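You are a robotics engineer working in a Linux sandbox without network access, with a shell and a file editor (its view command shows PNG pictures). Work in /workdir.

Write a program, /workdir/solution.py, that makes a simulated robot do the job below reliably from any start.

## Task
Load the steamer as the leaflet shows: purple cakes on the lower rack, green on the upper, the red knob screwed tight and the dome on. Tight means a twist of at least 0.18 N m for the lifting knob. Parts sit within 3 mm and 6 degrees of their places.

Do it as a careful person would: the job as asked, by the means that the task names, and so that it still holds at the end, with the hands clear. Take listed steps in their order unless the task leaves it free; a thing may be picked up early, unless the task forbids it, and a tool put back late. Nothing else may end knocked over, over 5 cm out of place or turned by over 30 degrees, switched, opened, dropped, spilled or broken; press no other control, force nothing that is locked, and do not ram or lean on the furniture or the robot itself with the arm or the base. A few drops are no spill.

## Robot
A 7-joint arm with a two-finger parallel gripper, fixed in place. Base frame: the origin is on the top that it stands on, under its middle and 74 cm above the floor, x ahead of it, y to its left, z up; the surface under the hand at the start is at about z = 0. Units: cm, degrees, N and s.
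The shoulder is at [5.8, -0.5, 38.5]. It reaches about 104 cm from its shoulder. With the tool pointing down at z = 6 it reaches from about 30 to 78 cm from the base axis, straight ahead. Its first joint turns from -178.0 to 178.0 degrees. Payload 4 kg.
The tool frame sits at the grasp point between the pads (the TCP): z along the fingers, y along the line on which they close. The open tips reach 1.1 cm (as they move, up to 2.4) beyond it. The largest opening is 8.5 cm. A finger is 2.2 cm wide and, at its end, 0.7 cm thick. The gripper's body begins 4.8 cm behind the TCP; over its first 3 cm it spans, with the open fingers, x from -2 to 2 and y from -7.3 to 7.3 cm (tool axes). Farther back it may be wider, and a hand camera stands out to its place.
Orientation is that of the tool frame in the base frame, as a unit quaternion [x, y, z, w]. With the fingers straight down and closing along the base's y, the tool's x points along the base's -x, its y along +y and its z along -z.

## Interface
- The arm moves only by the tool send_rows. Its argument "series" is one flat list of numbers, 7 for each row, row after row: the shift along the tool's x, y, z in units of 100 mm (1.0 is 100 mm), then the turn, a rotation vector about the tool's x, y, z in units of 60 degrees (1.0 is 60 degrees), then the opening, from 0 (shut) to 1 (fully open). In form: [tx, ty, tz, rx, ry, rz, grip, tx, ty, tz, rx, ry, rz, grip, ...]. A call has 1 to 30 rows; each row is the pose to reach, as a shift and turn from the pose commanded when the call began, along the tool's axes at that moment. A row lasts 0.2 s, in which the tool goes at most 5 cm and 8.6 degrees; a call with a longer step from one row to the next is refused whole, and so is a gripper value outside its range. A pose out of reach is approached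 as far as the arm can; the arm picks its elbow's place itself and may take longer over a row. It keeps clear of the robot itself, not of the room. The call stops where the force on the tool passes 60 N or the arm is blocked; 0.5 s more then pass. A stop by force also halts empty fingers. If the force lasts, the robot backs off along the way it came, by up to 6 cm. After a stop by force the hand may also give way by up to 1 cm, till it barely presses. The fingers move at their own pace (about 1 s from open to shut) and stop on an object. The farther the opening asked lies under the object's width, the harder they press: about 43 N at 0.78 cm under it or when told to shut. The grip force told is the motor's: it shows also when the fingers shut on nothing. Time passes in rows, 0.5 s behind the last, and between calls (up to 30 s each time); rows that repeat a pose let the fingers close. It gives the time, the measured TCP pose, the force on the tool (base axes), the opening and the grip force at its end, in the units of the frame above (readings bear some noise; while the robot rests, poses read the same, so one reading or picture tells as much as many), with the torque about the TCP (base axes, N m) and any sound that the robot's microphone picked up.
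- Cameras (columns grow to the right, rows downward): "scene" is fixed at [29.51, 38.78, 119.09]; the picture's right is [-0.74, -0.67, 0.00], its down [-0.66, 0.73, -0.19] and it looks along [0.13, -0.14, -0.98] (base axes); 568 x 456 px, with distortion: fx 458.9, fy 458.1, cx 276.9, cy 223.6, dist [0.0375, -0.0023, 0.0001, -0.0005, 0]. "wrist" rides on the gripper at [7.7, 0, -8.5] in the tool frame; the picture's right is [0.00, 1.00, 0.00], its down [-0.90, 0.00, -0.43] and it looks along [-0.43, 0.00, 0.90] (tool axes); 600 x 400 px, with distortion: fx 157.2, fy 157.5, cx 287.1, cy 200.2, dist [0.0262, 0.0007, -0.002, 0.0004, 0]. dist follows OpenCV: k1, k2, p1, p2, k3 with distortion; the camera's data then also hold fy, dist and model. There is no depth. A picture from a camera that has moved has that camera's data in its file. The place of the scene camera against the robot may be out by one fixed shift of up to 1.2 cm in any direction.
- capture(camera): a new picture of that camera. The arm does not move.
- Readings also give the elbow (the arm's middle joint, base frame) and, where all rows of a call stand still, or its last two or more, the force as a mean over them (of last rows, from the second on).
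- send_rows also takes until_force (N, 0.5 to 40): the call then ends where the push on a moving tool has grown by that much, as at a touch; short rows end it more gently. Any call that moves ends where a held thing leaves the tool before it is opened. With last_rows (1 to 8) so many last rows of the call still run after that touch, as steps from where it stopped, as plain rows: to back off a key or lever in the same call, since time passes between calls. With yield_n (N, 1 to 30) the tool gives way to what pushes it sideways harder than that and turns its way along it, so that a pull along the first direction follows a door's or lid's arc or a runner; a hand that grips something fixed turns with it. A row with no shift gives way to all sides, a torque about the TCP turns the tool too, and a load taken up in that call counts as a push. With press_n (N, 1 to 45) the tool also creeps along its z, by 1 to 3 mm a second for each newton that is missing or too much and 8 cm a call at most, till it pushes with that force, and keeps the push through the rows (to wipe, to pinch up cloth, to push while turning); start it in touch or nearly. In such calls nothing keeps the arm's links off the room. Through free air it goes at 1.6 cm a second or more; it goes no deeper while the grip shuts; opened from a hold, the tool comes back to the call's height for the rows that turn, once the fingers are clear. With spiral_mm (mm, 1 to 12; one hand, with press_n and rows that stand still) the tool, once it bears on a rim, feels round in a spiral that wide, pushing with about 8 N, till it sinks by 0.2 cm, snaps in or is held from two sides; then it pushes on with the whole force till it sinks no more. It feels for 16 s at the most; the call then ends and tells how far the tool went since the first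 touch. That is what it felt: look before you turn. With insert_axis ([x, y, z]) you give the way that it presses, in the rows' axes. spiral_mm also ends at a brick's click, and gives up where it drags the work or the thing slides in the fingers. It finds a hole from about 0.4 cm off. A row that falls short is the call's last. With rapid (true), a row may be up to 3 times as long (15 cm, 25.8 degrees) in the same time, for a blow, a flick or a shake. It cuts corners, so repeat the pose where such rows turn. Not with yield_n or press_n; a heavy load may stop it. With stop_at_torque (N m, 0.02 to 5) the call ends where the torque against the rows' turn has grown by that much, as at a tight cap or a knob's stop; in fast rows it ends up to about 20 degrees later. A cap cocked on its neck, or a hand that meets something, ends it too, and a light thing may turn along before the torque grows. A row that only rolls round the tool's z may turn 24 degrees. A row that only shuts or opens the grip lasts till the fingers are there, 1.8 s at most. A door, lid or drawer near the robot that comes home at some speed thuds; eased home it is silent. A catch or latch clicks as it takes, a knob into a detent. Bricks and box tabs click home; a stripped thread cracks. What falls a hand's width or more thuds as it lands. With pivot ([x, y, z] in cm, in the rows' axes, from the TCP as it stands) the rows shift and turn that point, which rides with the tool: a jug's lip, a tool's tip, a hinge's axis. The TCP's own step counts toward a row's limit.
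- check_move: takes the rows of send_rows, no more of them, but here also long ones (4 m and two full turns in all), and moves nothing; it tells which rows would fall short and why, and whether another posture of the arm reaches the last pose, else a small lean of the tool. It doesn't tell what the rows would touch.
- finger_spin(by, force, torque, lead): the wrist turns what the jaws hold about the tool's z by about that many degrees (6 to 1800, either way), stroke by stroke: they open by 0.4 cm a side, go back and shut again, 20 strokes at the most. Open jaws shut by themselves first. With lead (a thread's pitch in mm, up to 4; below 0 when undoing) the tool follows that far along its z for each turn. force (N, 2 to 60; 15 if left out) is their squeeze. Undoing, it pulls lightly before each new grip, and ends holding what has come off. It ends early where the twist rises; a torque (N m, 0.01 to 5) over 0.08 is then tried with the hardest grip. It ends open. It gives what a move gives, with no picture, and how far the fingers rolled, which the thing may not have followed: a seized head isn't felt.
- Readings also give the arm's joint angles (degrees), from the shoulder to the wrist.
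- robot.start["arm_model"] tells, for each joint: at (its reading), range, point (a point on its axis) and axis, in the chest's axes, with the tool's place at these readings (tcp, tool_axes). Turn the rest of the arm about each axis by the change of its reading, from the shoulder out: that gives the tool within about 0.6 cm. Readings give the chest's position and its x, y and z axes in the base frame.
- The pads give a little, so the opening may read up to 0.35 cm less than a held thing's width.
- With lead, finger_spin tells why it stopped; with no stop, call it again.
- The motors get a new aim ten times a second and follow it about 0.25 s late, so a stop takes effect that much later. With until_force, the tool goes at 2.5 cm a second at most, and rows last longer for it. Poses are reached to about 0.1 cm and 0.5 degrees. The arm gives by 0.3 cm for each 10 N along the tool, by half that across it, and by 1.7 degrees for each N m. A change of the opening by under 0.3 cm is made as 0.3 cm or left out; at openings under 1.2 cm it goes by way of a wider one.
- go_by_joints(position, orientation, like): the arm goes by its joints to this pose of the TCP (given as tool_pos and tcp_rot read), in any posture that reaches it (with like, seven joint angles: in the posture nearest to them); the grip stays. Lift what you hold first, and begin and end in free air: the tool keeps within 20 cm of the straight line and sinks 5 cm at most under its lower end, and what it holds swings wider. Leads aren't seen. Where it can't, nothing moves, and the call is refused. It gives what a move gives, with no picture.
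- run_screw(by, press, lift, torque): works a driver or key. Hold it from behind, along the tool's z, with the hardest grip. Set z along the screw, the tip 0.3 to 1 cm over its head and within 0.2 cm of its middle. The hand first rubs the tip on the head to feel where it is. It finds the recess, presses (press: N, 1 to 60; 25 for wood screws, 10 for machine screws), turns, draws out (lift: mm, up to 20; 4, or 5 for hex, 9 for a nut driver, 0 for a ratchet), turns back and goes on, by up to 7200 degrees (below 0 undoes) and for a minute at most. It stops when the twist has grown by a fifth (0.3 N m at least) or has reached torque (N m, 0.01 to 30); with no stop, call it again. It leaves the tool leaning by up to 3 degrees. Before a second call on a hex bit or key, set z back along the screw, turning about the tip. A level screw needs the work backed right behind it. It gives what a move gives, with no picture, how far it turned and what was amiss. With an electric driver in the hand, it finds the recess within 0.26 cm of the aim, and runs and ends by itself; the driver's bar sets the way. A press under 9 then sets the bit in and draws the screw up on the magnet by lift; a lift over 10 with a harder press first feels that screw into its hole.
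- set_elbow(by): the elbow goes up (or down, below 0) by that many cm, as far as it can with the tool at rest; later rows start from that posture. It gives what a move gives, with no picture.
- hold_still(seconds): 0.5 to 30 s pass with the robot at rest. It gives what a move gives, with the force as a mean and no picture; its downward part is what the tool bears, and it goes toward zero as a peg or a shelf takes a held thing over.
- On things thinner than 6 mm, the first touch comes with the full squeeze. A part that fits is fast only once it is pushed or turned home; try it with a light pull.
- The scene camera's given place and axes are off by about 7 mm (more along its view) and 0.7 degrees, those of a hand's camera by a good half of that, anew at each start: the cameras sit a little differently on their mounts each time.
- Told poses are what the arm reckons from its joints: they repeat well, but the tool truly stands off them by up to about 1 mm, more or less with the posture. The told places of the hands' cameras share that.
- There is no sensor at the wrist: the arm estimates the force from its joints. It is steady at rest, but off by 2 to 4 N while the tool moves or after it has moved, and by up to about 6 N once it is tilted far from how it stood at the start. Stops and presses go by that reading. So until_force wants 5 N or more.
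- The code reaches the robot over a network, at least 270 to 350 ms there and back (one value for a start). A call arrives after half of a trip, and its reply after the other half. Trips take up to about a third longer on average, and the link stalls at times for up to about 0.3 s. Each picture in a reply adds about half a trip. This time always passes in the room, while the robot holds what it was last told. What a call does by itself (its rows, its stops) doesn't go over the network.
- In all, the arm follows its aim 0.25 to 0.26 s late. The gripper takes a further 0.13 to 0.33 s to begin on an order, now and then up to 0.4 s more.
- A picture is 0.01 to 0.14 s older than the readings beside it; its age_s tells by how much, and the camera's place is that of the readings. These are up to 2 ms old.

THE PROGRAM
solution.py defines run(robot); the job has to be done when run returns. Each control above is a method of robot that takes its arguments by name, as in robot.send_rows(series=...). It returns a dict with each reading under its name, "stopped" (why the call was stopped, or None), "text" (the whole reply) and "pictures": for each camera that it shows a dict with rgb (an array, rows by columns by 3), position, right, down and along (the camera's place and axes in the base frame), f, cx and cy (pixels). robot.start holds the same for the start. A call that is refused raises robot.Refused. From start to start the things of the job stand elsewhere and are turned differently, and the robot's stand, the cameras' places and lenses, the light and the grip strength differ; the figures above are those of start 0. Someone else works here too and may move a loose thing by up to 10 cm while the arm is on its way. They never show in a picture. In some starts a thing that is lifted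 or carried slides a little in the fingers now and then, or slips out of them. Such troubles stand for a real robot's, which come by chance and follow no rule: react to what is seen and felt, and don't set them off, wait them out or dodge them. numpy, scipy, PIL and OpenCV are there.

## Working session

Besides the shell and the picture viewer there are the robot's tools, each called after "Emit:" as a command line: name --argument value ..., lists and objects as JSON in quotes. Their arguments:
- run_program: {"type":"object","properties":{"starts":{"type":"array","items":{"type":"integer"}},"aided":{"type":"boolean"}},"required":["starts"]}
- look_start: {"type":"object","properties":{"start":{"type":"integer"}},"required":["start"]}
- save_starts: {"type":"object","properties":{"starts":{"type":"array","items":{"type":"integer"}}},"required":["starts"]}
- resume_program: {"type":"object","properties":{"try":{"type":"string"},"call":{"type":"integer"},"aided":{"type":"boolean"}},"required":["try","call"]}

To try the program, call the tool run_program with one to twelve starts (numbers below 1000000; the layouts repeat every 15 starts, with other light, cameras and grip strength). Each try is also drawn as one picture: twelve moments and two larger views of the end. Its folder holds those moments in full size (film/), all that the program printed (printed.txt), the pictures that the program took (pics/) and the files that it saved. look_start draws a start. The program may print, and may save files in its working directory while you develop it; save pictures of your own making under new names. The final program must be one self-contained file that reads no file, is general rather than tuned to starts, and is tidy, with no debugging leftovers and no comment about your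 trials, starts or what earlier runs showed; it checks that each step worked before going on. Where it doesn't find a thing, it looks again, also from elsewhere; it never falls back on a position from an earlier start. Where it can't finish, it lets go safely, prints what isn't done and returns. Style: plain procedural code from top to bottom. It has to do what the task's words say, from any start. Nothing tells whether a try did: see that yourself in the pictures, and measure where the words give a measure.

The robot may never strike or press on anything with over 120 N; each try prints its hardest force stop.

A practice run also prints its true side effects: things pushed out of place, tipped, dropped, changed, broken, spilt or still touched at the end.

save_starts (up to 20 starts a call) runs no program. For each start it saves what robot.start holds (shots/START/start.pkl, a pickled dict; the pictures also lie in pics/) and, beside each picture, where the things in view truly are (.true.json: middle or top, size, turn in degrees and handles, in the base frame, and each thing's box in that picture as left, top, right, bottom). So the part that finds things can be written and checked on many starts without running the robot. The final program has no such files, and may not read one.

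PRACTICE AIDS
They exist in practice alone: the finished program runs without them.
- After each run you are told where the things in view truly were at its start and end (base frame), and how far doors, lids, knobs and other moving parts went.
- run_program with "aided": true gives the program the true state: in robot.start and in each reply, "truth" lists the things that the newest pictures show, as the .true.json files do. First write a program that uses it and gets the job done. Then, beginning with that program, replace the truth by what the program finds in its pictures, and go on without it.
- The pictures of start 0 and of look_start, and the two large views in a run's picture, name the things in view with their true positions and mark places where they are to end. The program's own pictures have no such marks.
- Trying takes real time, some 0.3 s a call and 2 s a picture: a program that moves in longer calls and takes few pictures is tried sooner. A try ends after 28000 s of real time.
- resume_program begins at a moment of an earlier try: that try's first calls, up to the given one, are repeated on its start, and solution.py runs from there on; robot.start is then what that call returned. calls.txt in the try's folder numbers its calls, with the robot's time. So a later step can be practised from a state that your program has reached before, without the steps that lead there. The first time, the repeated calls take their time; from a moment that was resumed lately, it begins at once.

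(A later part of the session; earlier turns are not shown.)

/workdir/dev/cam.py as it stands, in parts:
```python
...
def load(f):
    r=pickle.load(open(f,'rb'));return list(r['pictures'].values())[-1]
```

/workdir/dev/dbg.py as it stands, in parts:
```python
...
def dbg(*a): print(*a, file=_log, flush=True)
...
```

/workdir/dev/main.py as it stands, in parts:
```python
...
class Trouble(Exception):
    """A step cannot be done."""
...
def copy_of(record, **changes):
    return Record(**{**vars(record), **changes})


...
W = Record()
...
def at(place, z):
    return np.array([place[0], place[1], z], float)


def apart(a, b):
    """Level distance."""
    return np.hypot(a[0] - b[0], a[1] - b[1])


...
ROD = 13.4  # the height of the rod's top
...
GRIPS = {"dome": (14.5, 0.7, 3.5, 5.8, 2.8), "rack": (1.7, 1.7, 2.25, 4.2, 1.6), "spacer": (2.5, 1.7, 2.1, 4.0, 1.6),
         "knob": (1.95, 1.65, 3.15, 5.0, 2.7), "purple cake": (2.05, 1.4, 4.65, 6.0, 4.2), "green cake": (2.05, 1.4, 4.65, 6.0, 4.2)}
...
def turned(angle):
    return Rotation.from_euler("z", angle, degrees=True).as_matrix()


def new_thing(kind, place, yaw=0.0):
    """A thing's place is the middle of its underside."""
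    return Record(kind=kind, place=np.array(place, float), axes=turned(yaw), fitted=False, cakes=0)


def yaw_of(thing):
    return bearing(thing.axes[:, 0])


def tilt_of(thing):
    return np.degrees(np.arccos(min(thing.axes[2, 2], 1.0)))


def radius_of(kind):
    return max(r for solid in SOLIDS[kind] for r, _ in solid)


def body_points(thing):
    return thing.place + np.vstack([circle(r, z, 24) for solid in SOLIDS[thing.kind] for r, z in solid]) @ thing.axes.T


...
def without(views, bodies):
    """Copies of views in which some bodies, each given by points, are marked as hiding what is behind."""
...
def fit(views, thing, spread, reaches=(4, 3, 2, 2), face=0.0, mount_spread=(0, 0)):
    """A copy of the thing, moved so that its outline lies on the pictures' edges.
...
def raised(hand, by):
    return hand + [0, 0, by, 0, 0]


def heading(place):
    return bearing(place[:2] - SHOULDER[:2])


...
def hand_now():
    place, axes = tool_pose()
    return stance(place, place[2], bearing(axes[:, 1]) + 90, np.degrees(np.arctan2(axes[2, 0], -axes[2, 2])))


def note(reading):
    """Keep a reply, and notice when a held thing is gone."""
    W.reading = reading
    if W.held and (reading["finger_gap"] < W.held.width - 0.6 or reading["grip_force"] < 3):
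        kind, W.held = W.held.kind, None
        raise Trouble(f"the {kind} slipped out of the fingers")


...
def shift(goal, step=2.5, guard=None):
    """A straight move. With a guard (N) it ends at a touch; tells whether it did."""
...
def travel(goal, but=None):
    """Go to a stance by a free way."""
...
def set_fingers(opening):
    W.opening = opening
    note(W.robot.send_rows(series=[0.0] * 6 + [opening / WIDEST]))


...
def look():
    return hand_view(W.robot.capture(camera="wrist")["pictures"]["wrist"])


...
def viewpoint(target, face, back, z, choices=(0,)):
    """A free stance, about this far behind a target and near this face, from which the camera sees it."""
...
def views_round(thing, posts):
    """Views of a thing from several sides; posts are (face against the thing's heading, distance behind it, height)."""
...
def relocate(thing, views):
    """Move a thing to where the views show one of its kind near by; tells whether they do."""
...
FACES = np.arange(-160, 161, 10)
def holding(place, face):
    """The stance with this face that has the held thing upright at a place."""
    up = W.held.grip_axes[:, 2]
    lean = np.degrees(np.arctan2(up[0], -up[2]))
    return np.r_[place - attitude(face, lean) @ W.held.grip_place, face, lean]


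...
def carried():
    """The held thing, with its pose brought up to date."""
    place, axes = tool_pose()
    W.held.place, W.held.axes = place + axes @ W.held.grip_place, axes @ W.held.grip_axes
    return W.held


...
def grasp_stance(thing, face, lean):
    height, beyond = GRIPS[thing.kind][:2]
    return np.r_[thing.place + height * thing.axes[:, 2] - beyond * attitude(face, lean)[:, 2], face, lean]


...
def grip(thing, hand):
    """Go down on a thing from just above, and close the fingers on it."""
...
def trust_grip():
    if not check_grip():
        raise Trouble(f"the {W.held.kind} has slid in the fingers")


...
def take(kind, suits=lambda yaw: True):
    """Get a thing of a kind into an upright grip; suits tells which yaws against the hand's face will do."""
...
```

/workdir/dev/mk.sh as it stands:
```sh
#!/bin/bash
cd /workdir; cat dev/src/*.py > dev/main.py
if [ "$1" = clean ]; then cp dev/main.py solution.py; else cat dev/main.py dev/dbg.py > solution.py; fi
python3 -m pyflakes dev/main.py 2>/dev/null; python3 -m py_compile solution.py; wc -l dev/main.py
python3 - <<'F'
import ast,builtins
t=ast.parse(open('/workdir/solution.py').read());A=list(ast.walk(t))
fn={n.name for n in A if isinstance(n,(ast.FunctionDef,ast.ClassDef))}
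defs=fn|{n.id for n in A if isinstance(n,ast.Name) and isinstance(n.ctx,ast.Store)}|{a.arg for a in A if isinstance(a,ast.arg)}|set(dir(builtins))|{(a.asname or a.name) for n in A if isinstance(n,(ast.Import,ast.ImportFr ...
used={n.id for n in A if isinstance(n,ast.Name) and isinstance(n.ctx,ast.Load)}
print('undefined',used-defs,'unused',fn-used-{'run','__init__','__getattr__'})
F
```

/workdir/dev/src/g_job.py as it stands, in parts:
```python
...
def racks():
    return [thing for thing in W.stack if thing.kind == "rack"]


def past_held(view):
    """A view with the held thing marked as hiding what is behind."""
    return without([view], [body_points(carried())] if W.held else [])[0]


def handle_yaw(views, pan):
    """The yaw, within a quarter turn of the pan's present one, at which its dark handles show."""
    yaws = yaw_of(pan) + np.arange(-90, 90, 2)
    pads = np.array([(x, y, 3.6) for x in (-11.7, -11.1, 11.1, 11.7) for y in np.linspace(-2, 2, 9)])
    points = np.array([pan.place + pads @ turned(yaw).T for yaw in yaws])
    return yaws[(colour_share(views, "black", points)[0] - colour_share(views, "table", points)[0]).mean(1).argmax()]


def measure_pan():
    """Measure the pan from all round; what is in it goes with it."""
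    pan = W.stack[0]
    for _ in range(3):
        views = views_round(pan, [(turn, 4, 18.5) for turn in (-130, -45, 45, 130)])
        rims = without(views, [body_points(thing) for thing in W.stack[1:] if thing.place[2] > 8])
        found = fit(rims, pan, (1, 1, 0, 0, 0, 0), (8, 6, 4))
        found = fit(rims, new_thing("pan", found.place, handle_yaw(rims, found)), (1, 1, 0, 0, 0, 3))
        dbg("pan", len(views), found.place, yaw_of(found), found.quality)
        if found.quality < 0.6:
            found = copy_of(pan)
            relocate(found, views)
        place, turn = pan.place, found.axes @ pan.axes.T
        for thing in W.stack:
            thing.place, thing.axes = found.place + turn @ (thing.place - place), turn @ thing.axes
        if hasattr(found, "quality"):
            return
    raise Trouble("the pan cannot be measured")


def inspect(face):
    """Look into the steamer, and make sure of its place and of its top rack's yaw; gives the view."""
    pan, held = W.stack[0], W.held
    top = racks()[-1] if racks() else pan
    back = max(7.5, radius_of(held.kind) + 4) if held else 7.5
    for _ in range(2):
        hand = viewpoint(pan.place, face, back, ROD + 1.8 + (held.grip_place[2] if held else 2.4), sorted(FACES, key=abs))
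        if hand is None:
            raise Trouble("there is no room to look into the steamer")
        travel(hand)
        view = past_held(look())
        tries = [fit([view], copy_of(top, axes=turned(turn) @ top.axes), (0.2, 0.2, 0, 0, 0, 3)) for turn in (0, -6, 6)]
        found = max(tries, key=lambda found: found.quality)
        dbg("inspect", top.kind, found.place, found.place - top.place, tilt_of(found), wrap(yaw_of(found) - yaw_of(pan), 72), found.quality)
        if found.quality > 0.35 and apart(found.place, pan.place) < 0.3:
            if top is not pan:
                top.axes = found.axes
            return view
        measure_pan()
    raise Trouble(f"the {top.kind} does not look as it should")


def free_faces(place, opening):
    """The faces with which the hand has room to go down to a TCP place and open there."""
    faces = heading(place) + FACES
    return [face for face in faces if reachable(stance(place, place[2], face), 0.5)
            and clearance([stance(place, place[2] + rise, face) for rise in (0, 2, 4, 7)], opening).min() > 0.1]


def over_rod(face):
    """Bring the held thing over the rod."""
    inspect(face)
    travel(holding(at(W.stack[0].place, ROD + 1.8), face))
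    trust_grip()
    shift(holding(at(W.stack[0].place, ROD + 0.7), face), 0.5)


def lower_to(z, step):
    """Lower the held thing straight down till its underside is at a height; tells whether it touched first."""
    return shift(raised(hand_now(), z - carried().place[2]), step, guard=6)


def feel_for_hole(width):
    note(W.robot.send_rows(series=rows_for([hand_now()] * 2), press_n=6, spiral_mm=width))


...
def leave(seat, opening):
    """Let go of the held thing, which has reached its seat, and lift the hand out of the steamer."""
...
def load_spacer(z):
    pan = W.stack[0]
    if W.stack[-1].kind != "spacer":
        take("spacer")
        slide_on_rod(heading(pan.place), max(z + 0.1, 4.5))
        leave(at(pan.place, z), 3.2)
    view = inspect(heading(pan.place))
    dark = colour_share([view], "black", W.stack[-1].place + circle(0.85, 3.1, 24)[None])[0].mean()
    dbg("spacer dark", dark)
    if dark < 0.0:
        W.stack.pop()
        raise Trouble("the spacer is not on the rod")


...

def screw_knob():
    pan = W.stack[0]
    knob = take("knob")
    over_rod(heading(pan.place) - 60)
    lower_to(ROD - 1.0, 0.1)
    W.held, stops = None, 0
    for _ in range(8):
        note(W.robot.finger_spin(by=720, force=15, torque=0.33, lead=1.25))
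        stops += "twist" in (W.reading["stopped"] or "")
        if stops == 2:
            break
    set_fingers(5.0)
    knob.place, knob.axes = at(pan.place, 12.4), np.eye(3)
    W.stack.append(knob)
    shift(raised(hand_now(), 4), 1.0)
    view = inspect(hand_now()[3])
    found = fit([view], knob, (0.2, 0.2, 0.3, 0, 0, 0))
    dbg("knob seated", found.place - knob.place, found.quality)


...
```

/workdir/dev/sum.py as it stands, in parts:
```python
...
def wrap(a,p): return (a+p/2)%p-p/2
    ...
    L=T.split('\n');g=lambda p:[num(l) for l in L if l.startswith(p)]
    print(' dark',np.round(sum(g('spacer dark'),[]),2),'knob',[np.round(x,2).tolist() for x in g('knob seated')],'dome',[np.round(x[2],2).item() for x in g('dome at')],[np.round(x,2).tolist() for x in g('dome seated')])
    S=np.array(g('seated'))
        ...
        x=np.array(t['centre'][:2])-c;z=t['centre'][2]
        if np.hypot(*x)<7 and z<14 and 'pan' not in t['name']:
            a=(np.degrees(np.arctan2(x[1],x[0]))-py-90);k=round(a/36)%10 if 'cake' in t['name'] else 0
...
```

```bash
cd /workdir; cat > dev/moved.py <<'E'
import sys,glob,pickle,numpy as np
th=lambda t:[] if t is None else (t['things'] if isinstance(t,dict) else t)
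for d in sorted(sum((glob.glob(f'/workdir/runs/{a}*') for a in sys.argv[1:]),[])):
    L=pickle.load(open(d+'/log.pkl','rb'));P=L['pics'];known=[(t['name'],np.array(t['centre']),t['yaw'],0) for t in th(L['start'].get('truth'))];print(d[-11:],end=': ')
    for n,p in P.items():
        for t in th(p['truth']):
            c=np.array(t['centre'])
            if not any(k[0]==t['name'] and np.linalg.norm(k[1]-c)<.6 for k in known):
                same=[k for k in known if k[0]==t['name'] and abs(k[1][2]-c[2])<.3 and np.linalg.norm(k[1]-c)<11 and not any(np.linalg.norm(k[1]-u['centre'])<.6 for u in th(p['truth']))]
                if same and not any('set_down' in q['who'] for m,q in P.items() if n-30<m<=n):
                    k=same[0];print(n,p['who'].replace('persist>','')[:30],t['name'],k[1],'->',c,'yaw',k[2],t['yaw'],'hand',p['reading']['tool_pos'],end='; ')
                known.append((t['name'],c,t['yaw'],n))
    print()
E
python3 dev/moved.py 015 016 018
```

```text
/015_start0: 81 load_spacer>slide_on_rod>over_ spacer tube [44.8  6.  16.7] -> [52.3  7.  16.7] yaw 82.0 82.0 hand [52.38, 7.18, 19.36]; 145 load_cake>inspect>look purple cake cup [45.1  9.5 17.1] -> [50.8 14.4 17. ] yaw 45.0 -135.0 hand [50.73, 14.55, 18.57]; 148 load_cake>check_grip>look purple cake cup [51.5 12.7  9.9] -> [49.7  2.1 10. ] yaw 45.0 -135.0 hand [49.67, 2.25, 11.51]; 169 load_cake>check_grip>look purple cake cup [51.5 12.7  9.9] -> [57.3  9.6  9.8] yaw 45.0 -135.0 hand [57.31, 9.76, 11.39]; 191 load_cake>inspect>look purple cake cup [45.1  9.5 17.1] -> [48.5  0.7 17. ] yaw 45.0 -136.0 hand [48.46, 0.77, 18.63]; 194 load_cake>check_grip>look purple cake cup [51.5 12.7  9.9] -> [46.8  8.   9.8] yaw 45.0 -136.0 hand [46.78, 8.02, 11.39]; 269 load_rack>slide_on_rod>over_ro steaming rack [40.4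  4.  16.4] -> [40.3  9.9 16.4] yaw -135.0 -171.0 hand [40.13, 10.0, 18.73]; 350 load_cake>inspect>look green cake cup [46.6  2.3 17.1] -> [45.1  4.4 17.1] yaw 45.0 45.0 hand [45.12, 4.48, 18.74]; 353 load_cake>check_grip>look green cake cup [54.9 12.2 15.2] -> [57.8  6.3 15.2] yaw 45.0 45.0 hand [57.91, 6.48, 16.85]; 445 screw_knob>over_rod>check_grip lifting knob [47.6 13.  16.4] -> [52.3  7.3 16.5] yaw 139.0 138.0 hand [52.26, 7.37, 18.84]; 
/016_start1: 169 load_cake>check_grip>look purple cake cup [ 38.6 -32.4  10. ] -> [ 41.9 -42.7  10. ] yaw 4.0 -180.0 hand [41.91, -42.65, 11.5]; 187 load_cake>inspect>look purple cake cup [ 35.1 -33.7  17.1] -> [ 38.3 -30.5  17. ] yaw 4.0 1.0 hand [38.27, -30.49, 18.6]; 190 load_cake>check_grip>look purple cake cup [ 38.6 -32.4  10. ] -> [ 45.2 -32.5   9.9] yaw 4.0 0.0 hand [45.24, -32.46, 11.47]; 299 load_rack>slide_on_rod>over_ro steaming rack [ 30.6 -32.   16.2] -> [ 35.5 -26.6  16.4] yaw 180.0 144.0 hand [35.39, -26.44, 18.58]; 432 load_cake>inspect>look green cake cup [ 36.7 -31.4  17. ] -> [ 34.9 -34.1  17.1] yaw -180.0 -179.0 hand [34.95, -34.08, 18.69]; 435 load_cake>check_grip>look green cake cup [ 41.9 -31.4  15.2] -> [ 45.3 -41.5  15.3] yaw 180.0 -179.0 hand [45.34, -41.53, 16.91]; 454 screw_knob>over_rod>check_grip lifting knob [ 44.  -29.7  16.5] -> [ 42.  -36.9  16.4] yaw -171.0 -171.0 hand [41.95, -36.93, 18.89]; 
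/016_start2: 83 load_spacer>slide_on_rod>over_ spacer tube [41.2  3.  16.6] -> [48.6  3.6 16.8] yaw -40.0 -40.0 hand [48.76, 3.58, 19.42]; 177 load_cake>inspect>look purple cake cup [42.4 -0.4 17.1] -> [43.5 -1.7 17.1] yaw 44.0 -135.0 hand [43.47, -1.8, 18.65]; 180 load_cake>check_grip>look purple cake cup [48.   9.   9.9] -> [53.9  6.   9.9] yaw 44.0 -134.0 hand [53.9, 5.97, 11.32]; 249 load_cake>inspect>look purple cake cup [42.4 -0.4 17.1] -> [42.1  6.8 17.2] yaw 44.0 46.0 hand [42.05, 6.84, 18.77]; 252 load_cake>check_grip>look purple cake cup [48.   9.   9.9] -> [52.8 -0.5  9.9] yaw 44.0 46.0 hand [52.81, -0.45, 11.43]; 290 load_rack>slide_on_rod>over_ro steaming rack [36.7  1.6 16.4] -> [36.6  5.2 16.4] yaw -135.0 -171.0 hand [36.57, 5.13, 18.64]; 391 load_cake>inspect>look green cake cup [43.7 -2.  17. ] -> [42.8 -0.7 17. ] yaw 44.0 -135.0 hand [42.78, -0.68, 18.7]; 395 load_cake>check_grip>look green cake cup [51.4  8.6 15.2] -> [54.4  2.8 15.2] yaw 44.0 -135.0 hand [54.3, 2.78, 16.83]; 420 load_cake>check_grip>look green cake cup [51.4  8.6 15.2] -> [44.8  7.6 15.2] yaw 44.0 -136.0 hand [44.78, 7.6, 16.8]; 481 screw_knob>over_rod>check_grip lifting knob [44.6  9.9 16.4] -> [48.8  3.5 16.4] yaw -109.0 -109.0 hand [48.79, 3.51, 18.93]; 
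/016_start3: 70 load_spacer>slide_on_rod>over_ spacer tube [48.9 15.2 16.8] -> [55.7 17.8 16.8] yaw -76.0 -76.0 hand [55.69, 17.72, 19.39]; 170 load_cake>inspect>look purple cake cup [50.7 23.3 17.1] -> [49.1 20.8 17.1] yaw 69.0 68.0 hand [49.0, 20.77, 18.7]; 173 load_cake>check_grip>look purple cake cup [59.3 22.   9.7] -> [61.  15.7  9.7] yaw -111.0 67.0 hand [60.9, 15.65, 11.25]; 191 load_cake>inspect>look purple cake cup [50.7 23.3 17.1] -> [48.3 17.  17.2] yaw 69.0 -111.0 hand [48.28, 16.98, 18.68]; 194 load_cake>check_grip>look purple cake cup [50.4 16.2 10.1] -> [52.7 22.3 10. ] yaw 68.0 -111.0 hand [52.73, 22.23, 11.48]; 269 load_rack>slide_on_rod>over_ro steaming rack [43.9 21.  16.4] -> [44.7 12.8 16.4] yaw 177.0 -144.0 hand [44.59, 12.67, 18.67]; 338 load_cake>inspect>look green cake cup [56.  10.1 17.2] -> [51.7 11.6 17.1] yaw 69.0 -111.0 hand [51.66, 11.53, 18.62]; 341 load_cake>check_grip>look green cake cup [56.1 23.3 15.3] -> [52.3 13.4 15.3] yaw 69.0 -112.0 hand [52.3, 13.33, 16.77]; 463 screw_knob>over_rod>check_grip lifting knob [50.  22.6 16.3] -> [55.7 17.8 16.5] yaw 106.0 106.0 hand [55.74, 17.69, 18.9]; 
/016_start4: 38 calibrate>views_round>look steaming rack [50.8 14.6  1.2] -> [44.5 12.6  1.2] yaw -135.0 -135.0 hand [48.92, 17.32, 7.06]; 108 load_spacer>slide_on_rod>over_ spacer tube [34.4 -8.4 16.7] -> [ 41.7 -10.5  16.8] yaw 61.0 61.0 hand [41.8, -10.5, 19.53]; 227 load_cake>inspect>look purple cake cup [34.6 -8.2 17.1] -> [35.8 -6.  17.1] yaw 45.0 45.0 hand [35.83, -6.01, 18.75]; 230 load_cake>check_grip>look purple cake cup [40.7 -5.1  9.9] -> [46.6 -8.1  9.9] yaw 45.0 45.0 hand [46.69, -8.11, 11.55]; 292 load_cake>inspect>look purple cake cup [34.6 -8.2 17.1] -> [ 34.9 -13.6  17.1] yaw 45.0 41.0 hand [34.87, -13.55, 18.64]; 295 load_cake>check_grip>look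 purple cake cup [40.7 -5.1  9.9] -> [ 45.5 -14.6   9.8] yaw 45.0 41.0 hand [45.5, -14.64, 11.39]; 335 load_rack>slide_on_rod>over_ro steaming rack [ 29.6 -11.1  16.4] -> [29.7 -7.5 16.3] yaw -135.0 -171.0 hand [29.77, -7.57, 18.58]; 379 load_cake>check_grip>look green cake cup [44.4 -5.6 15.3] -> [ 36.7 -13.1  15.3] yaw 46.0 46.0 hand [36.67, -13.11, 16.76]; 438 load_cake>check_grip>look green cake cup [44.4 -5.6 15.3] -> [37.8 -6.7 15.2] yaw 46.0 45.0 hand [37.74, -6.72, 16.8]; 456 load_cake>inspect>look green cake cup [ 34.6 -13.   17. ] -> [34.5 -8.2 17. ] yaw 46.0 -134.0 hand [34.53, -8.19, 18.54]; 459 load_cake>check_grip>look green cake cup [44.4 -5.6 15.3] -> [ 42.6 -16.1  15.3] yaw 46.0 -134.0 hand [42.61, -16.07, 16.81]; 
/018_start5: 77 load_spacer>slide_on_rod>over_ spacer tube [48.4  3.  16.6] -> [55.8  3.6 16.7] yaw -143.0 -143.0 hand [55.77, 3.59, 19.29]; 141 load_cake>seat_cake>trust_grip purple cake cup [55.   9.   9.9] -> [53.2 -1.4  9.8] yaw -135.0 -135.0 hand [53.23, -1.48, 11.29]; 158 load_cake>inspect>look purple cake cup [49.9 -0.7 17.1] -> [48.9  0.7 17.1] yaw -135.0 45.0 hand [48.97, 0.74, 18.67]; 161 load_cake>seat_cake>trust_grip purple cake cup [55.   9.   9.9] -> [60.8  6.2  9.8] yaw -135.0 45.0 hand [60.81, 6.16, 11.44]; 309 load_cake>inspect>look green cake cup [53.4 10.5 17.1] -> [54.1 10.8 17.2] yaw 44.0 -136.0 hand [54.05, 10.89, 18.78]; 312 load_cake>seat_cake>trust_grip green cake cup [58.4  8.6 15.3] -> [50.9  1.  15.2] yaw 44.0 -136.0 hand [50.86, 0.96, 16.73]; 362 load_cake>inspect>look green cake cup [50.3  8.4 17.1] -> [49.6 -0.4 17.1] yaw 45.0 -135.0 hand [49.5, -0.42, 18.68]; 365 load_cake>seat_cake>trust_grip green cake cup [58.4  8.6 15.3] -> [51.9  7.5 15.3] yaw 44.0 -135.0 hand [51.89, 7.46, 16.82]; 424 screw_knob>over_rod>trust_grip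 lifting knob [51.6  9.8 16.2] -> [55.8  3.6 16.2] yaw -132.0 -133.0 hand [55.81, 3.46, 18.86]; 
/018_start6: 78 load_spacer>slide_on_rod>over_ spacer tube [ 27.7 -30.9  16.7] -> [ 31.9 -37.   16.7] yaw -74.0 -75.0 hand [31.95, -36.98, 19.35]; 138 load_cake>inspect>look purple cake cup [ 24.3 -37.5  17.1] -> [ 31.  -29.7  17.1] yaw -180.0 -2.0 hand [30.98, -29.74, 18.6]; 141 load_cake>seat_cake>trust_grip purple cake cup [ 28.7 -32.4   9.9] -> [ 31.9 -42.5   9.8] yaw -180.0 -2.0 hand [31.86, -42.51, 11.29]; 193 load_cake>inspect>look purple cake cup [ 24.3 -37.5  17.1] -> [ 24.5 -36.8  17.2] yaw -180.0 179.0 hand [24.52, -36.78, 18.73]; 196 load_cake>seat_cake>trust_grip purple cake cup [ 28.7 -32.4   9.9] -> [ 26.7 -38.8   9.8] yaw -180.0 179.0 hand [26.69, -38.75, 11.39]; 267 load_rack>slide_on_rod>over_ro steaming rack [ 22.9 -28.7  16.4] -> [ 25.8 -26.3  16.4] yaw 180.0 144.0 hand [25.7, -26.17, 18.55]; 308 load_cake>inspect>look green cake cup [ 25.  -34.2  17.1] -> [ 26.6 -31.9  17.1] yaw -180.0 0.0 hand [26.59, -31.87, 18.62]; 311 load_cake>seat_cake>trust_grip green cake cup [ 32.  -31.4  15.2] -> [ 28.6 -41.5  15.2] yaw -180.0 0.0 hand [28.61, -41.45, 16.72]; 329 load_cake>inspect>look green cake cup [ 26.6 -31.9  17.1] -> [ 36.4 -31.   17.1] yaw 0.0 -2.0 hand [36.39, -31.07, 18.7]; 332 load_cake>seat_cake>trust_grip green cake cup [ 32.  -31.4  15.2] -> [ 37.3 -35.1  15.3] yaw -180.0 -1.0 hand [37.26, -35.17, 16.85]; 386 load_cake>seat_cake>trust_grip green cake cup [ 32.  -31.4  15.2] -> [ 35.3 -41.5  15.3] yaw -180.0 0.0 hand [35.25, -41.53, 16.84]; 405 screw_knob>over_rod>trust_grip lifting knob [ 35.2 -30.1  16.4] -> [ 32.  -36.9  16.3] yaw -125.0 -125.0 hand [31.98, -37.01, 18.79]; 
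/018_start7: 82 load_spacer>slide_on_rod>over_ spacer tube [41.3 -3.  16.7] -> [48.9 -3.6 16.8] yaw 166.0 166.0 hand [48.92, -3.57, 19.43]; 178 load_cake>inspect>look purple cake cup [47.4  3.8 17.1] -> [48.6  3.9 17.1] yaw 45.0 -135.0 hand [48.69, 3.87, 18.63]; 181 load_cake>seat_cake>trust_grip purple cake cup [47.8  2.   9.9] -> [53.7 -0.9  9.8] yaw 45.0 -135.0 hand [53.8, -0.96, 11.37]; 240 load_cake>inspect>look purple cake cup [47.4  3.8 17.1] -> [42.6  0.2 17.1] yaw 45.0 46.0 hand [42.57, 0.2, 18.49]; 243 load_cake>seat_cake>trust_grip purple cake cup [47.8  2.   9.9] -> [52.8 -7.4  9.9] yaw 45.0 46.0 hand [52.81, -7.35, 11.28]; 393 load_cake>seat_cake>trust_grip green cake cup [51.2  1.5 15.2] -> [44.7  0.4 15.2] yaw -134.0 45.0 hand [44.8, 0.43, 16.83]; 410 load_cake>inspect>look green cake cup [47.9  4.  17.2] -> [42.5  0.1 17.1] yaw -134.0 -136.0 hand [42.37, 0.15, 18.6]; 413 load_cake>seat_cake>trust_grip green cake cup [51.2  1.5 15.2] -> [49.9 -9.  15.2] yaw -134.0 -136.0 hand [49.85, -9.01, 16.76]; 445 screw_knob>over_rod>trust_grip lifting knob [45.5  3.3 16.3] -> [48.8 -3.5 16.5] yaw 86.0 86.0 hand [48.85, -3.58, 18.87]; 
/018_start8: 84 load_spacer>slide_on_rod>over_ spacer tube [ 30.5 -14.4  16.6] -> [ 37.  -18.1  16.7] yaw -85.0 -86.0 hand [36.91, -18.07, 19.38]; 160 load_cake>inspect>look purple cake cup [ 29.5 -18.9  17.1] -> [ 32.7 -24.4  17.2] yaw -91.0 -90.0 hand [32.74, -24.32, 18.7]; 163 load_cake>seat_cake>trust_grip purple cake cup [ 38.6 -12.8   9.8] -> [ 32.3 -21.3   9.8] yaw -91.0 -90.0 hand [32.29, -21.21, 11.32]; 180 load_cake>inspect>look purple cake cup [ 29.5 -18.9  17.1] -> [ 31.2 -23.   17.1] yaw -91.0 -91.0 hand [31.27, -22.93, 18.64]; 183 load_cake>seat_cake>trust_grip purple cake cup [ 38.6 -12.8   9.8] -> [ 42.5 -18.2   9.8] yaw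 -91.0 -91.0 hand [42.56, -18.19, 11.35]; 200 load_cake>inspect>look purple cake cup [ 29.5 -18.9  17.1] -> [ 31.  -22.3  17. ] yaw -91.0 90.0 hand [30.99, -22.33, 18.53]; 203 load_cake>seat_cake>trust_grip purple cake cup [ 38.6 -12.8   9.8] -> [ 32.5 -14.7   9.9] yaw -91.0 90.0 hand [32.5, -14.73, 11.34]; 224 load_cake>seat_cake>trust_grip purple cake cup [ 38.6 -12.8   9.8] -> [ 38.6 -23.3   9.9] yaw -91.0 90.0 hand [38.58, -23.22, 11.32]; 317 load_cake>inspect>look green cake cup [ 29.8 -20.6  17. ] -> [ 29.5 -19.1  17.1] yaw 90.0 90.0 hand [29.55, -19.15, 18.57]; 320 load_cake>seat_cake>trust_grip green cake cup [ 35.2 -12.8  15.3] -> [ 35.2 -23.4  15.2] yaw 90.0 90.0 hand [35.23, -23.38, 16.75]; 341 load_cake>seat_cake>trust_grip green cake cup [ 35.2 -12.8  15.3] -> [ 41.5 -14.8  15.3] yaw 90.0 89.0 hand [41.48, -14.75, 16.81]; 358 load_cake>inspect>look green cake cup [ 29.8 -20.6  17. ] -> [ 29.9 -15.1  17. ] yaw 90.0 -90.0 hand [29.8, -15.03, 18.51]; 361 load_cake>seat_cake>trust_grip green cake cup [ 35.2 -12.8  15.3] -> [ 31.5 -18.2  15.2] yaw 90.0 -90.0 hand [31.44, -18.13, 16.73]; 378 load_cake>inspect>look green cake cup [ 29.8 -20.6  17. ] -> [ 30.4 -14.4  17.2] yaw 90.0 -91.0 hand [30.32, -14.41, 18.68]; 381 load_cake>seat_cake>trust_grip green cake cup [ 35.2 -12.8  15.3] -> [ 41.5 -21.3  15.3] yaw 90.0 -91.0 hand [41.5, -21.31, 16.78]; 400 screw_knob>over_rod>trust_grip lifting knob [ 37.  -10.5  16.5] -> [ 36.9 -18.1  16.5] yaw 27.0 27.0 hand [36.96, -18.11, 18.9]; 
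```

```bash
cd /workdir/dev; rm moved.py; python3 - <<'E'
s=open('src/g_job.py').read()
a=s.index('def measure_pan()');b=s.index('def free_faces(')
s=s[:a]+'''def measure_pan():
    """Measure the pan from all round; what is in it goes with it."""
    pan = W.stack[0]
    for _ in range(3):
        before = copy_of(pan)
        views = views_round(pan, [(turn, 4, 18.5) for turn in (-130, -45, 45, 130)])
        rims = without(views, [body_points(thing) for thing in W.stack[1:] if thing.place[2] > 8])
        found = fit(rims, pan, (1, 1, 0, 0, 0, 0), (8, 6, 4))
        found = fit(rims, new_thing("pan", found.place, handle_yaw(rims, found)), (1, 1, 0, 0, 0, 3))
        dbg("pan", len(views), found.place, yaw_of(found), found.quality)
        if found.quality > 0.6:
            pan.place, pan.axes = found.place, found.axes
        else:
            relocate(pan, views[-2:])
        turn = pan.axes @ before.axes.T
        for thing in W.stack[1:]:
            thing.place, thing.axes = pan.place + turn @ (thing.place - before.place), turn @ thing.axes
        if found.quality > 0.6:
            return
    raise Trouble("the pan cannot be measured")


def inspect(face):
    """Look into the steamer, and make sure of its place and of its top rack's yaw; gives the view."""
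    pan, held = W.stack[0], W.held
    top = racks()[-1] if racks() else pan
    back = max(7.5, radius_of(held.kind) + 4) if held else 7.5
    for first in (True, False):
        hand = viewpoint(pan.place, face, back, ROD + 1.8 + (held.grip_place[2] if held else 2.4), sorted(FACES, key=abs))
        if hand is None:
            raise Trouble("there is no room to look into the steamer")
        travel(hand)
        view = past_held(look())
        tries = [fit([view], copy_of(top, axes=turned(turn) @ top.axes), (0.2, 0.2, 0, 0, 0, 3)) for turn in (0, -6, 6)]
        found = max(tries, key=lambda found: found.quality)
        dbg("inspect", top.kind, found.place, found.place - top.place, tilt_of(found), wrap(yaw_of(found) - yaw_of(pan), 72) * (top is not pan), found.quality)
        if found.quality > 0.3 and apart(found.place, pan.place) < 0.3:
            if top is not pan:
                top.axes = found.axes
            break
        if first:
            measure_pan()
    return view


'''+s[b:]
s=s.replace("    if dark < 0.0:","    if dark < 0.4:")
a=s.index('def screw_knob()')
s=s[:a]+'''def spin_knob(by):
    """Turn the knob between the fingers along its thread; tells whether the twist rose to the one asked for."""
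    note(W.robot.finger_spin(by=by, force=15, torque=0.33, lead=float(np.copysign(1.25, by))))
    W.opening = W.reading["finger_gap"]
    return "twist" in (W.reading["stopped"] or "")


def screw_knob():
    pan = W.stack[0]
    face, seat = heading(pan.place) - 60, at(pan.place, 12.4)
    if W.stack[-1].kind != "knob":
        take("knob")
        over_rod(face)
        if lower_to(ROD - 0.8, 0.1) and carried().place[2] > ROD + 0.05:
            feel_for_hole(3)
        dbg("knob at", carried().place)
        if not ROD - 0.7 < carried().place[2] < ROD + 0.05:
            raise Trouble("the knob does not find the thread")
        W.stack.append(carried())
        W.held = None
    else:
        hand = grasp_stance(W.stack[-1], face, 0)
        set_fingers(GRIPS["knob"][3])
        travel(raised(hand, 4))
        shift(hand, 0.5, guard=10)
    knob = W.stack[-1]
    tight = any(spin_knob(720) for _ in range(5)) and spin_knob(720)
    set_fingers(GRIPS["knob"][3])
    shift(raised(hand_now(), 4), 1.0)
    view = inspect(face)
    found = fit([view], copy_of(knob, place=at(pan.place, seat[2]), axes=np.eye(3)), (0.2, 0.2, 0.4, 0, 0, 0))
    dbg("knob seated", found.place - seat, found.quality)
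    if found.quality < 0.5:
        W.stack.pop()
        raise Trouble("the knob is not on the rod")
    knob.place, knob.axes = found.place, found.axes
    if not tight or found.place[2] > seat[2] + 0.4:
        raise Trouble("the knob is not screwed tight")


def seat_dome(face):
    """Lower the held dome, from over the pan, on to the ledge inside its rim."""
    pan = W.stack[0]
    for _ in range(3):
        trust_grip()
        shift(holding(at(pan.place, carried().place[2] - 0.8), face))
        if carried().place[2] > 6:
            lower_to(5.5, 1.0)
        if lower_to(3.0, 0.2) and carried().place[2] > 3.9:
            feel_for_hole(5)
        dbg("dome at", carried().place)
        if carried().place[2] < 3.9:
            return leave(at(pan.place, 3.4), GRIPS["dome"][3])
        shift(raised(hand_now(), 3), 1.0)
    raise Trouble("the dome does not go into the pan")


def put_dome():
    pan = W.stack[0]
    face = heading(pan.place)
    if W.stack[-1].kind != "dome":
        take("dome")
        travel(holding(at(pan.place, 16.8), face))
        seat_dome(face)
    for _ in range(3):
        dome = W.stack[-1]
        set_fingers(GRIPS["dome"][3])
        travel(raised(grasp_stance(dome, face, 0), 5))
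        found = fit([look()], dome, (0.3, 0.3, 0.3, 2, 2, 0))
        dbg("dome seated", found.place - dome.place, tilt_of(found), found.quality)
        if found.quality > 0.3 and np.linalg.norm(found.place - dome.place) < 0.5 and tilt_of(found) < 2:
            return
        dome.place, dome.axes = found.place, found.axes
        grip(dome, grasp_stance(dome, face, 0))
        W.stack.pop()
        shift(raised(hand_now(), 3), 1.0)
        seat_dome(face)
    raise Trouble("the dome does not sit in the pan")


'''
open('src/g_job.py','w').write(s)
E
./mk.sh; sed -i "s/if np.hypot(\*x)<7 and z<14 and/if np.hypot(*x)<7 and z<14 and not ('purple' in t['name'] and z>8) and/; s/'knob',\[np.round/'knob',[np.round(x[2],2).item() for x in g('knob at')],[np.round/" sum.py
```

```text
1382 dev/main.py
undefined set() unused set()
```

Emit:
run_program --starts '[9,10,11,12,13,14]' --aided true

```text
start 9: the program ran to its end; ended at 1148 s after 501 calls; force stops 0; side effects: none; picture: runs/019_start9/film.png
truly, at the start (base frame, cm): spacer tube middle [44.1, 29.1, 1.6], turned 20.0 degrees; steaming rack middle [63.6, 29.4, 1.2], turned -135.0 degrees; purple cake cup middle [41.5, -6.9, 1.9], turned -143.0 degrees; purple cake cup middle [31.8, -1.7, 1.9], turned -72.0 degrees; purple cake cup middle [51.0, 21.7, 1.9], turned 76.0 degrees; purple cake cup middle [40.4, 9.3, 1.9], turned 155.0 degrees; purple cake cup middle [39.5, 18.6, 1.9], turned 55.0 degrees; spacer tube middle [23.7, 12.2, 1.6], turned -23.0 degrees; steaming rack middle [77.6, 15.6, 1.2], turned -137.0 degrees; green cake cup middle [59.7, 49.0, 1.9], turned -2.0 degrees; green cake cup middle [74.8, 38.3, 1.9], turned -130.0 degrees; green cake cup middle [25.5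, -8.8, 1.9], turned -9.0 degrees; green cake cup middle [21.0, -20.5, 1.9], turned -90.0 degrees; green cake cup middle [87.7, 26.3, 1.9], turned 80.0 degrees; glass dome middle [46.1, -29.8, 7.6], turned -52.0 degrees; lifting knob middle [46.3, 15.4, 1.2], turned -77.0 degrees
truly, at the end (base frame, cm): steaming rack middle [56.0, 3.6, 11.2], turned -172.0 degrees; purple cake cup middle [55.1, 9.2, 5.3], turned 43.0 degrees; steaming rack middle [56.0, 3.5, 5.8], turned 153.0 degrees; green cake cup middle [56.7, -1.9, 10.7], turned 40.0 degrees; green cake cup middle [61.4, 2.7, 10.7], turned -136.0 degrees; green cake cup middle [58.5, 8.5, 10.7], turned 41.0 degrees; green cake cup middle [52.0, 7.7, 10.7], turned 40.0 degrees; green cake cup middle [50.9, 1.2, 10.7], turned 43.0 degrees; glass dome middle [55.9, 3.6, 11.0], turned -11.0 degrees; lifting knob middle [55.9, 3.6, 13.6], turned -161.0 degrees; steamer pan middle [55.9, 3.6, 6.7], turned -135.0 degrees; leaflet middle [81.8, -9.6, 13.3], turned -135.0 degrees
The steamer is loaded.

start 10: the program ran to its end; ended at 1153 s after 512 calls; force stops 0; side effects: none; picture: runs/019_start10/film.png
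truly, at the start (base frame, cm): spacer tube middle [47.6, -17.9, 1.6], turned 54.0 degrees; steaming rack middle [60.3, -12.9, 1.2], turned 177.0 degrees; purple cake cup middle [19.6, -23.2, 1.9], turned 164.0 degrees; purple cake cup middle [28.3, -20.6, 1.9], turned -27.0 degrees; purple cake cup middle [80.0, -27.6, 1.9], turned -175.0 degrees; purple cake cup middle [36.2, -14.7, 1.9], turned -85.0 degrees; purple cake cup middle [20.8, -34.5, 1.9], turned 35.0 degrees; spacer tube middle [78.9, -15.5, 1.6], turned -90.0 degrees; steaming rack middle [66.8, -41.4, 1.2], turned 175.0 degrees; green cake cup middle [74.9, -2.8, 1.9], turned -38.0 degrees; green cake cup middle [81.9, -37.1, 1.9], turned 128.0 degrees; green cake cup middle [11.9, -25.5, 1.9], turned -89.0 degrees; green cake cup middle [3.0, -23.4, 1.9], turned -142.0 degrees; green cake cup middle [84.7, -14.5, 1.9], turned 167.0 degrees; glass dome middle [12.5, -53.8, 7.6], turned -129.0 degrees; lifting knob middle [4.1, -31.3, 1.2], turned 8.0 degrees
truly, at the end (base frame, cm): steaming rack middle [42.1, -37.1, 11.2], turned 145.0 degrees; purple cake cup middle [38.8, -32.6, 5.3], turned -178.0 degrees; purple cake cup middle [45.4, -32.6, 5.3], turned 0.0 degrees; purple cake cup middle [47.2, -38.9, 5.3], turned 179.0 degrees; steaming rack middle [41.9, -37.1, 5.8], turned 35.0 degrees; green cake cup middle [36.7, -35.3, 10.7], turned 3.0 degrees; green cake cup middle [38.7, -41.6, 10.7], turned 3.0 degrees; green cake cup middle [42.0, -31.4, 10.7], turned 1.0 degrees; green cake cup middle [47.4, -35.2, 10.7], turned -177.0 degrees; green cake cup middle [45.3, -41.6, 10.7], turned -175.0 degrees; glass dome middle [42.0, -37.1, 11.0], turned -92.0 degrees; lifting knob middle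 [42.0, -37.0, 13.6], turned -32.0 degrees; steamer pan middle [42.0, -37.0, 6.7], turned 180.0 degrees; leaflet middle [53.8, -64.6, 13.3], turned 179.0 degrees
The steamer is loaded.

start 11: the program ran to its end; ended at 968 s after 513 calls; force stops 0; side effects: none; picture: runs/019_start11/film.png
truly, at the start (base frame, cm): spacer tube middle [32.4, 14.4, 1.6], turned -87.0 degrees; steaming rack middle [57.0, 21.7, 1.2], turned -135.0 degrees; purple cake cup middle [25.0, 1.3, 1.9], turned 130.0 degrees; purple cake cup middle [30.3, -26.5, 1.9], turned 123.0 degrees; purple cake cup middle [65.9, 44.5, 1.9], turned -97.0 degrees; purple cake cup middle [24.7, -21.0, 1.9], turned -85.0 degrees; purple cake cup middle [35.4, -18.8, 1.9], turned 68.0 degrees; spacer tube middle [37.5, 23.7, 1.6], turned -136.0 degrees; steaming rack middle [71.0, 7.7, 1.2], turned -135.0 degrees; green cake cup middle [44.0, 41.8, 1.9], turned 63.0 degrees; green cake cup middle [71.3, 27.5, 1.9], turned 116.0 degrees; green cake cup middle [13.6, -24.5, 1.9], turned -116.0 degrees; green cake cup middle [20.2, -33.8, 1.9], turned 46.0 degrees; green cake cup middle [95.1, 5.4, 1.9], turned -171.0 degrees; glass dome middle [43.3, -33.9, 7.6], turned -132.0 degrees; lifting knob middle [47.8, 29.8, 1.2], turned -55.0 degrees
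truly, at the end (base frame, cm): steaming rack middle [48.8, -3.5, 11.2], turned -170.0 degrees; purple cake cup middle [53.9, -1.1, 5.3], turned -134.0 degrees; purple cake cup middle [43.3, -2.5, 5.3], turned 43.0 degrees; purple cake cup middle [48.1, 2.1, 5.3], turned 45.0 degrees; steaming rack middle [48.8, -3.5, 5.9], turned -136.0 degrees; green cake cup middle [44.8, 0.4, 10.7], turned 44.0 degrees; green cake cup middle [51.3, 1.6, 10.7], turned 48.0 degrees; green cake cup middle [43.8, -6.2, 10.7], turned -135.0 degrees; green cake cup middle [54.3, -4.3, 10.7], turned 46.0 degrees; green cake cup middle [49.8, -9.0, 10.7], turned -134.0 degrees; glass dome middle [43.3, -33.9, 7.6], turned -132.0 degrees; lifting knob middle [46.0, -3.8, 12.3], turned 65.0 degrees; fairy bulb middle [76.4, 36.9, 2.2], turned -135.0 degrees; fairy bulb middle [79.7, 40.2, 2.2], turned -135.0 degrees
Trouble: the cake does not go into its hole.
Trouble: the knob is not on the rod.
Trouble: no knob is to be seen.
Stopped: 1.1211764705882352 is not a number from 0 to 1. Not done: red knob, dome.

start 12: the program ran to its end; ended at 1099 s after 480 calls; force stops 0; side effects: none; picture: runs/019_start12/film.png
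truly, at the start (base frame, cm): spacer tube middle [43.6, 10.4, 1.6], turned -165.0 degrees; steaming rack middle [56.7, 20.0, 1.2], turned -135.0 degrees; purple cake cup middle [24.2, -3.3, 1.9], turned -136.0 degrees; purple cake cup middle [26.2, -18.1, 1.9], turned -102.0 degrees; purple cake cup middle [75.1, 27.8, 1.9], turned -102.0 degrees; purple cake cup middle [33.4, 10.6, 1.9], turned -142.0 degrees; purple cake cup middle [14.2, -24.0, 1.9], turned 36.0 degrees; spacer tube middle [38.5, 15.6, 1.6], turned -3.0 degrees; steaming rack middle [71.0, 7.7, 1.2], turned -135.0 degrees; green cake cup middle [67.9, 38.3, 1.9], turned -68.0 degrees; green cake cup middle [87.1, 12.2, 1.9], turned -51.0 degrees; green cake cup middle [14.7, -5.9, 1.9], turned -23.0 degrees; green cake cup middle [20.9, -33.4, 1.9], turned 47.0 degrees; green cake cup middle [41.6, 37.1, 1.9], turned 22.0 degrees; glass dome middle [38.2, -27.6, 7.6], turned -135.0 degrees; lifting knob middle [32.3, -14.8, 1.2], turned -37.0 degrees
truly, at the end (base frame, cm): steaming rack middle [48.8, -3.5, 11.2], turned -171.0 degrees; purple cake cup middle [47.9, 2.0, 5.3], turned -134.0 degrees; steaming rack middle [48.8, -3.5, 5.8], turned -134.0 degrees; green cake cup middle [49.7, -9.1, 10.7], turned -134.0 degrees; green cake cup middle [54.4, -4.4, 10.7], turned 47.0 degrees; green cake cup middle [51.3, 1.4, 10.7], turned 45.0 degrees; green cake cup middle [43.8, -6.2, 10.7], turned 45.0 degrees; green cake cup middle [44.8, 0.4, 10.7], turned 46.0 degrees; glass dome middle [48.9, -3.5, 11.0], turned -99.0 degrees; steamer pan middle [48.8, -3.5, 6.7], turned -135.0 degrees; leaflet middle [74.7, -16.7, 13.3], turned -135.0 degrees
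The steamer is loaded.

start 13: the program ran to its end; ended at 1061 s after 465 calls; force stops 0; side effects: none; picture: runs/019_start13/film.png
truly, at the start (base frame, cm): spacer tube middle [43.8, 12.5, 1.6], turned 139.0 degrees; steaming rack middle [47.0, 34.4, 1.2], turned -44.0 degrees; purple cake cup middle [25.8, -4.9, 1.9], turned -146.0 degrees; purple cake cup middle [26.7, -16.2, 1.9], turned 48.0 degrees; purple cake cup middle [62.3, 39.8, 1.9], turned -34.0 degrees; purple cake cup middle [31.2, 18.6, 1.9], turned -81.0 degrees; purple cake cup middle [32.1, -8.8, 1.9], turned 38.0 degrees; spacer tube middle [35.3, 13.8, 1.6], turned 72.0 degrees; steaming rack middle [74.5, 11.2, 1.2], turned -135.0 degrees; green cake cup middle [62.8, 29.6, 1.9], turned -127.0 degrees; green cake cup middle [90.5, 17.5, 1.9], turned -138.0 degrees; green cake cup middle [17.4, -12.6, 1.9], turned -68.0 degrees; green cake cup middle [17.9, -25.5, 1.9], turned -57.0 degrees; green cake cup middle [81.4, 24.9, 1.9], turned 47.0 degrees; glass dome middle [41.8, -27.8, 7.6], turned -179.0 degrees; lifting knob middle [33.6, 3.5, 1.2], turned 89.0 degrees
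truly, at the end (base frame, cm): steaming rack middle [52.4, 0.1, 11.2], turned -98.0 degrees; purple cake cup middle [46.8, 0.9, 5.3], turned 44.0 degrees; purple cake cup middle [51.6, 5.6, 5.3], turned 46.0 degrees; steaming rack middle [52.4, 0.1, 5.8], turned -136.0 degrees; green cake cup middle [54.8, 5.1, 10.7], turned -135.0 degrees; green cake cup middle [48.3, 4.0, 10.7], turned -136.0 degrees; green cake cup middle [47.4, -2.6, 10.7], turned 45.0 degrees; green cake cup middle [53.3, -5.5, 10.7], turned 45.0 degrees; green cake cup middle [57.8, -0.7, 10.7], turned 44.0 degrees; glass dome middle [52.4, 0.0, 11.0], turned -142.0 degrees; lifting knob middle [52.3, 0.0, 13.6], turned -7.0 degrees; steamer pan middle [52.3, 0.0, 6.7], turned -135.0 degrees; leaflet middle [81.3, -10.0, 13.3], turned -135.0 degrees
The steamer is loaded.

start 14: the program ran to its end; ended at 1074 s after 481 calls; force stops 0; side effects: none; picture: runs/019_start14/film.png
truly, at the start (base frame, cm): spacer tube middle [41.7, 16.6, 1.6], turned 27.0 degrees; steaming rack middle [50.8, 36.4, 1.2], turned -38.0 degrees; purple cake cup middle [28.6, 0.6, 1.9], turned 173.0 degrees; purple cake cup middle [40.4, -16.5, 1.9], turned -119.0 degrees; purple cake cup middle [66.5, 44.9, 1.9], turned -91.0 degrees; purple cake cup middle [35.3, -10.3, 1.9], turned -108.0 degrees; purple cake cup middle [32.9, 10.2, 1.9], turned -95.0 degrees; spacer tube middle [60.8, -11.6, 1.6], turned 166.0 degrees; steaming rack middle [74.5, 11.2, 1.2], turned -135.0 degrees; green cake cup middle [69.1, 28.3, 1.9], turned -112.0 degrees; green cake cup middle [77.8, 26.3, 1.9], turned -151.0 degrees; green cake cup middle [23.0, -13.8, 1.9], turned -13.0 degrees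; green cake cup middle [16.8, -23.3, 1.9], turned 129.0 degrees; green cake cup middle [60.6, 25.0, 1.9], turned 104.0 degrees; glass dome middle [47.3, -30.5, 7.6], turned -131.0 degrees; lifting knob middle [37.0, 21.7, 1.2], turned -95.0 degrees
truly, at the end (base frame, cm): steaming rack middle [52.4, 0.1, 11.2], turned -100.0 degrees; purple cake cup middle [46.8, 0.9, 5.3], turned -139.0 degrees; purple cake cup middle [51.5, 5.6, 5.3], turned -132.0 degrees; steaming rack middle [52.4, 0.1, 5.8], turned -136.0 degrees; green cake cup middle [57.8, -0.9, 10.7], turned -136.0 degrees; green cake cup middle [48.4, 4.1, 10.7], turned -138.0 degrees; green cake cup middle [47.3, -2.5, 10.7], turned 45.0 degrees; green cake cup middle [53.2, -5.5, 10.7], turned -142.0 degrees; green cake cup middle [54.9, 5.0, 10.7], turned 43.0 degrees; glass dome middle [52.5, 0.1, 11.0], turned -98.0 degrees; lifting knob middle [52.3, 0.0, 13.6], turned 142.0 degrees; steamer pan middle [52.3, 0.0, 6.7], turned -135.0 degrees; leaflet middle [77.8, -13.8, 13.3], turned -135.0 degrees
The steamer is loaded.
```

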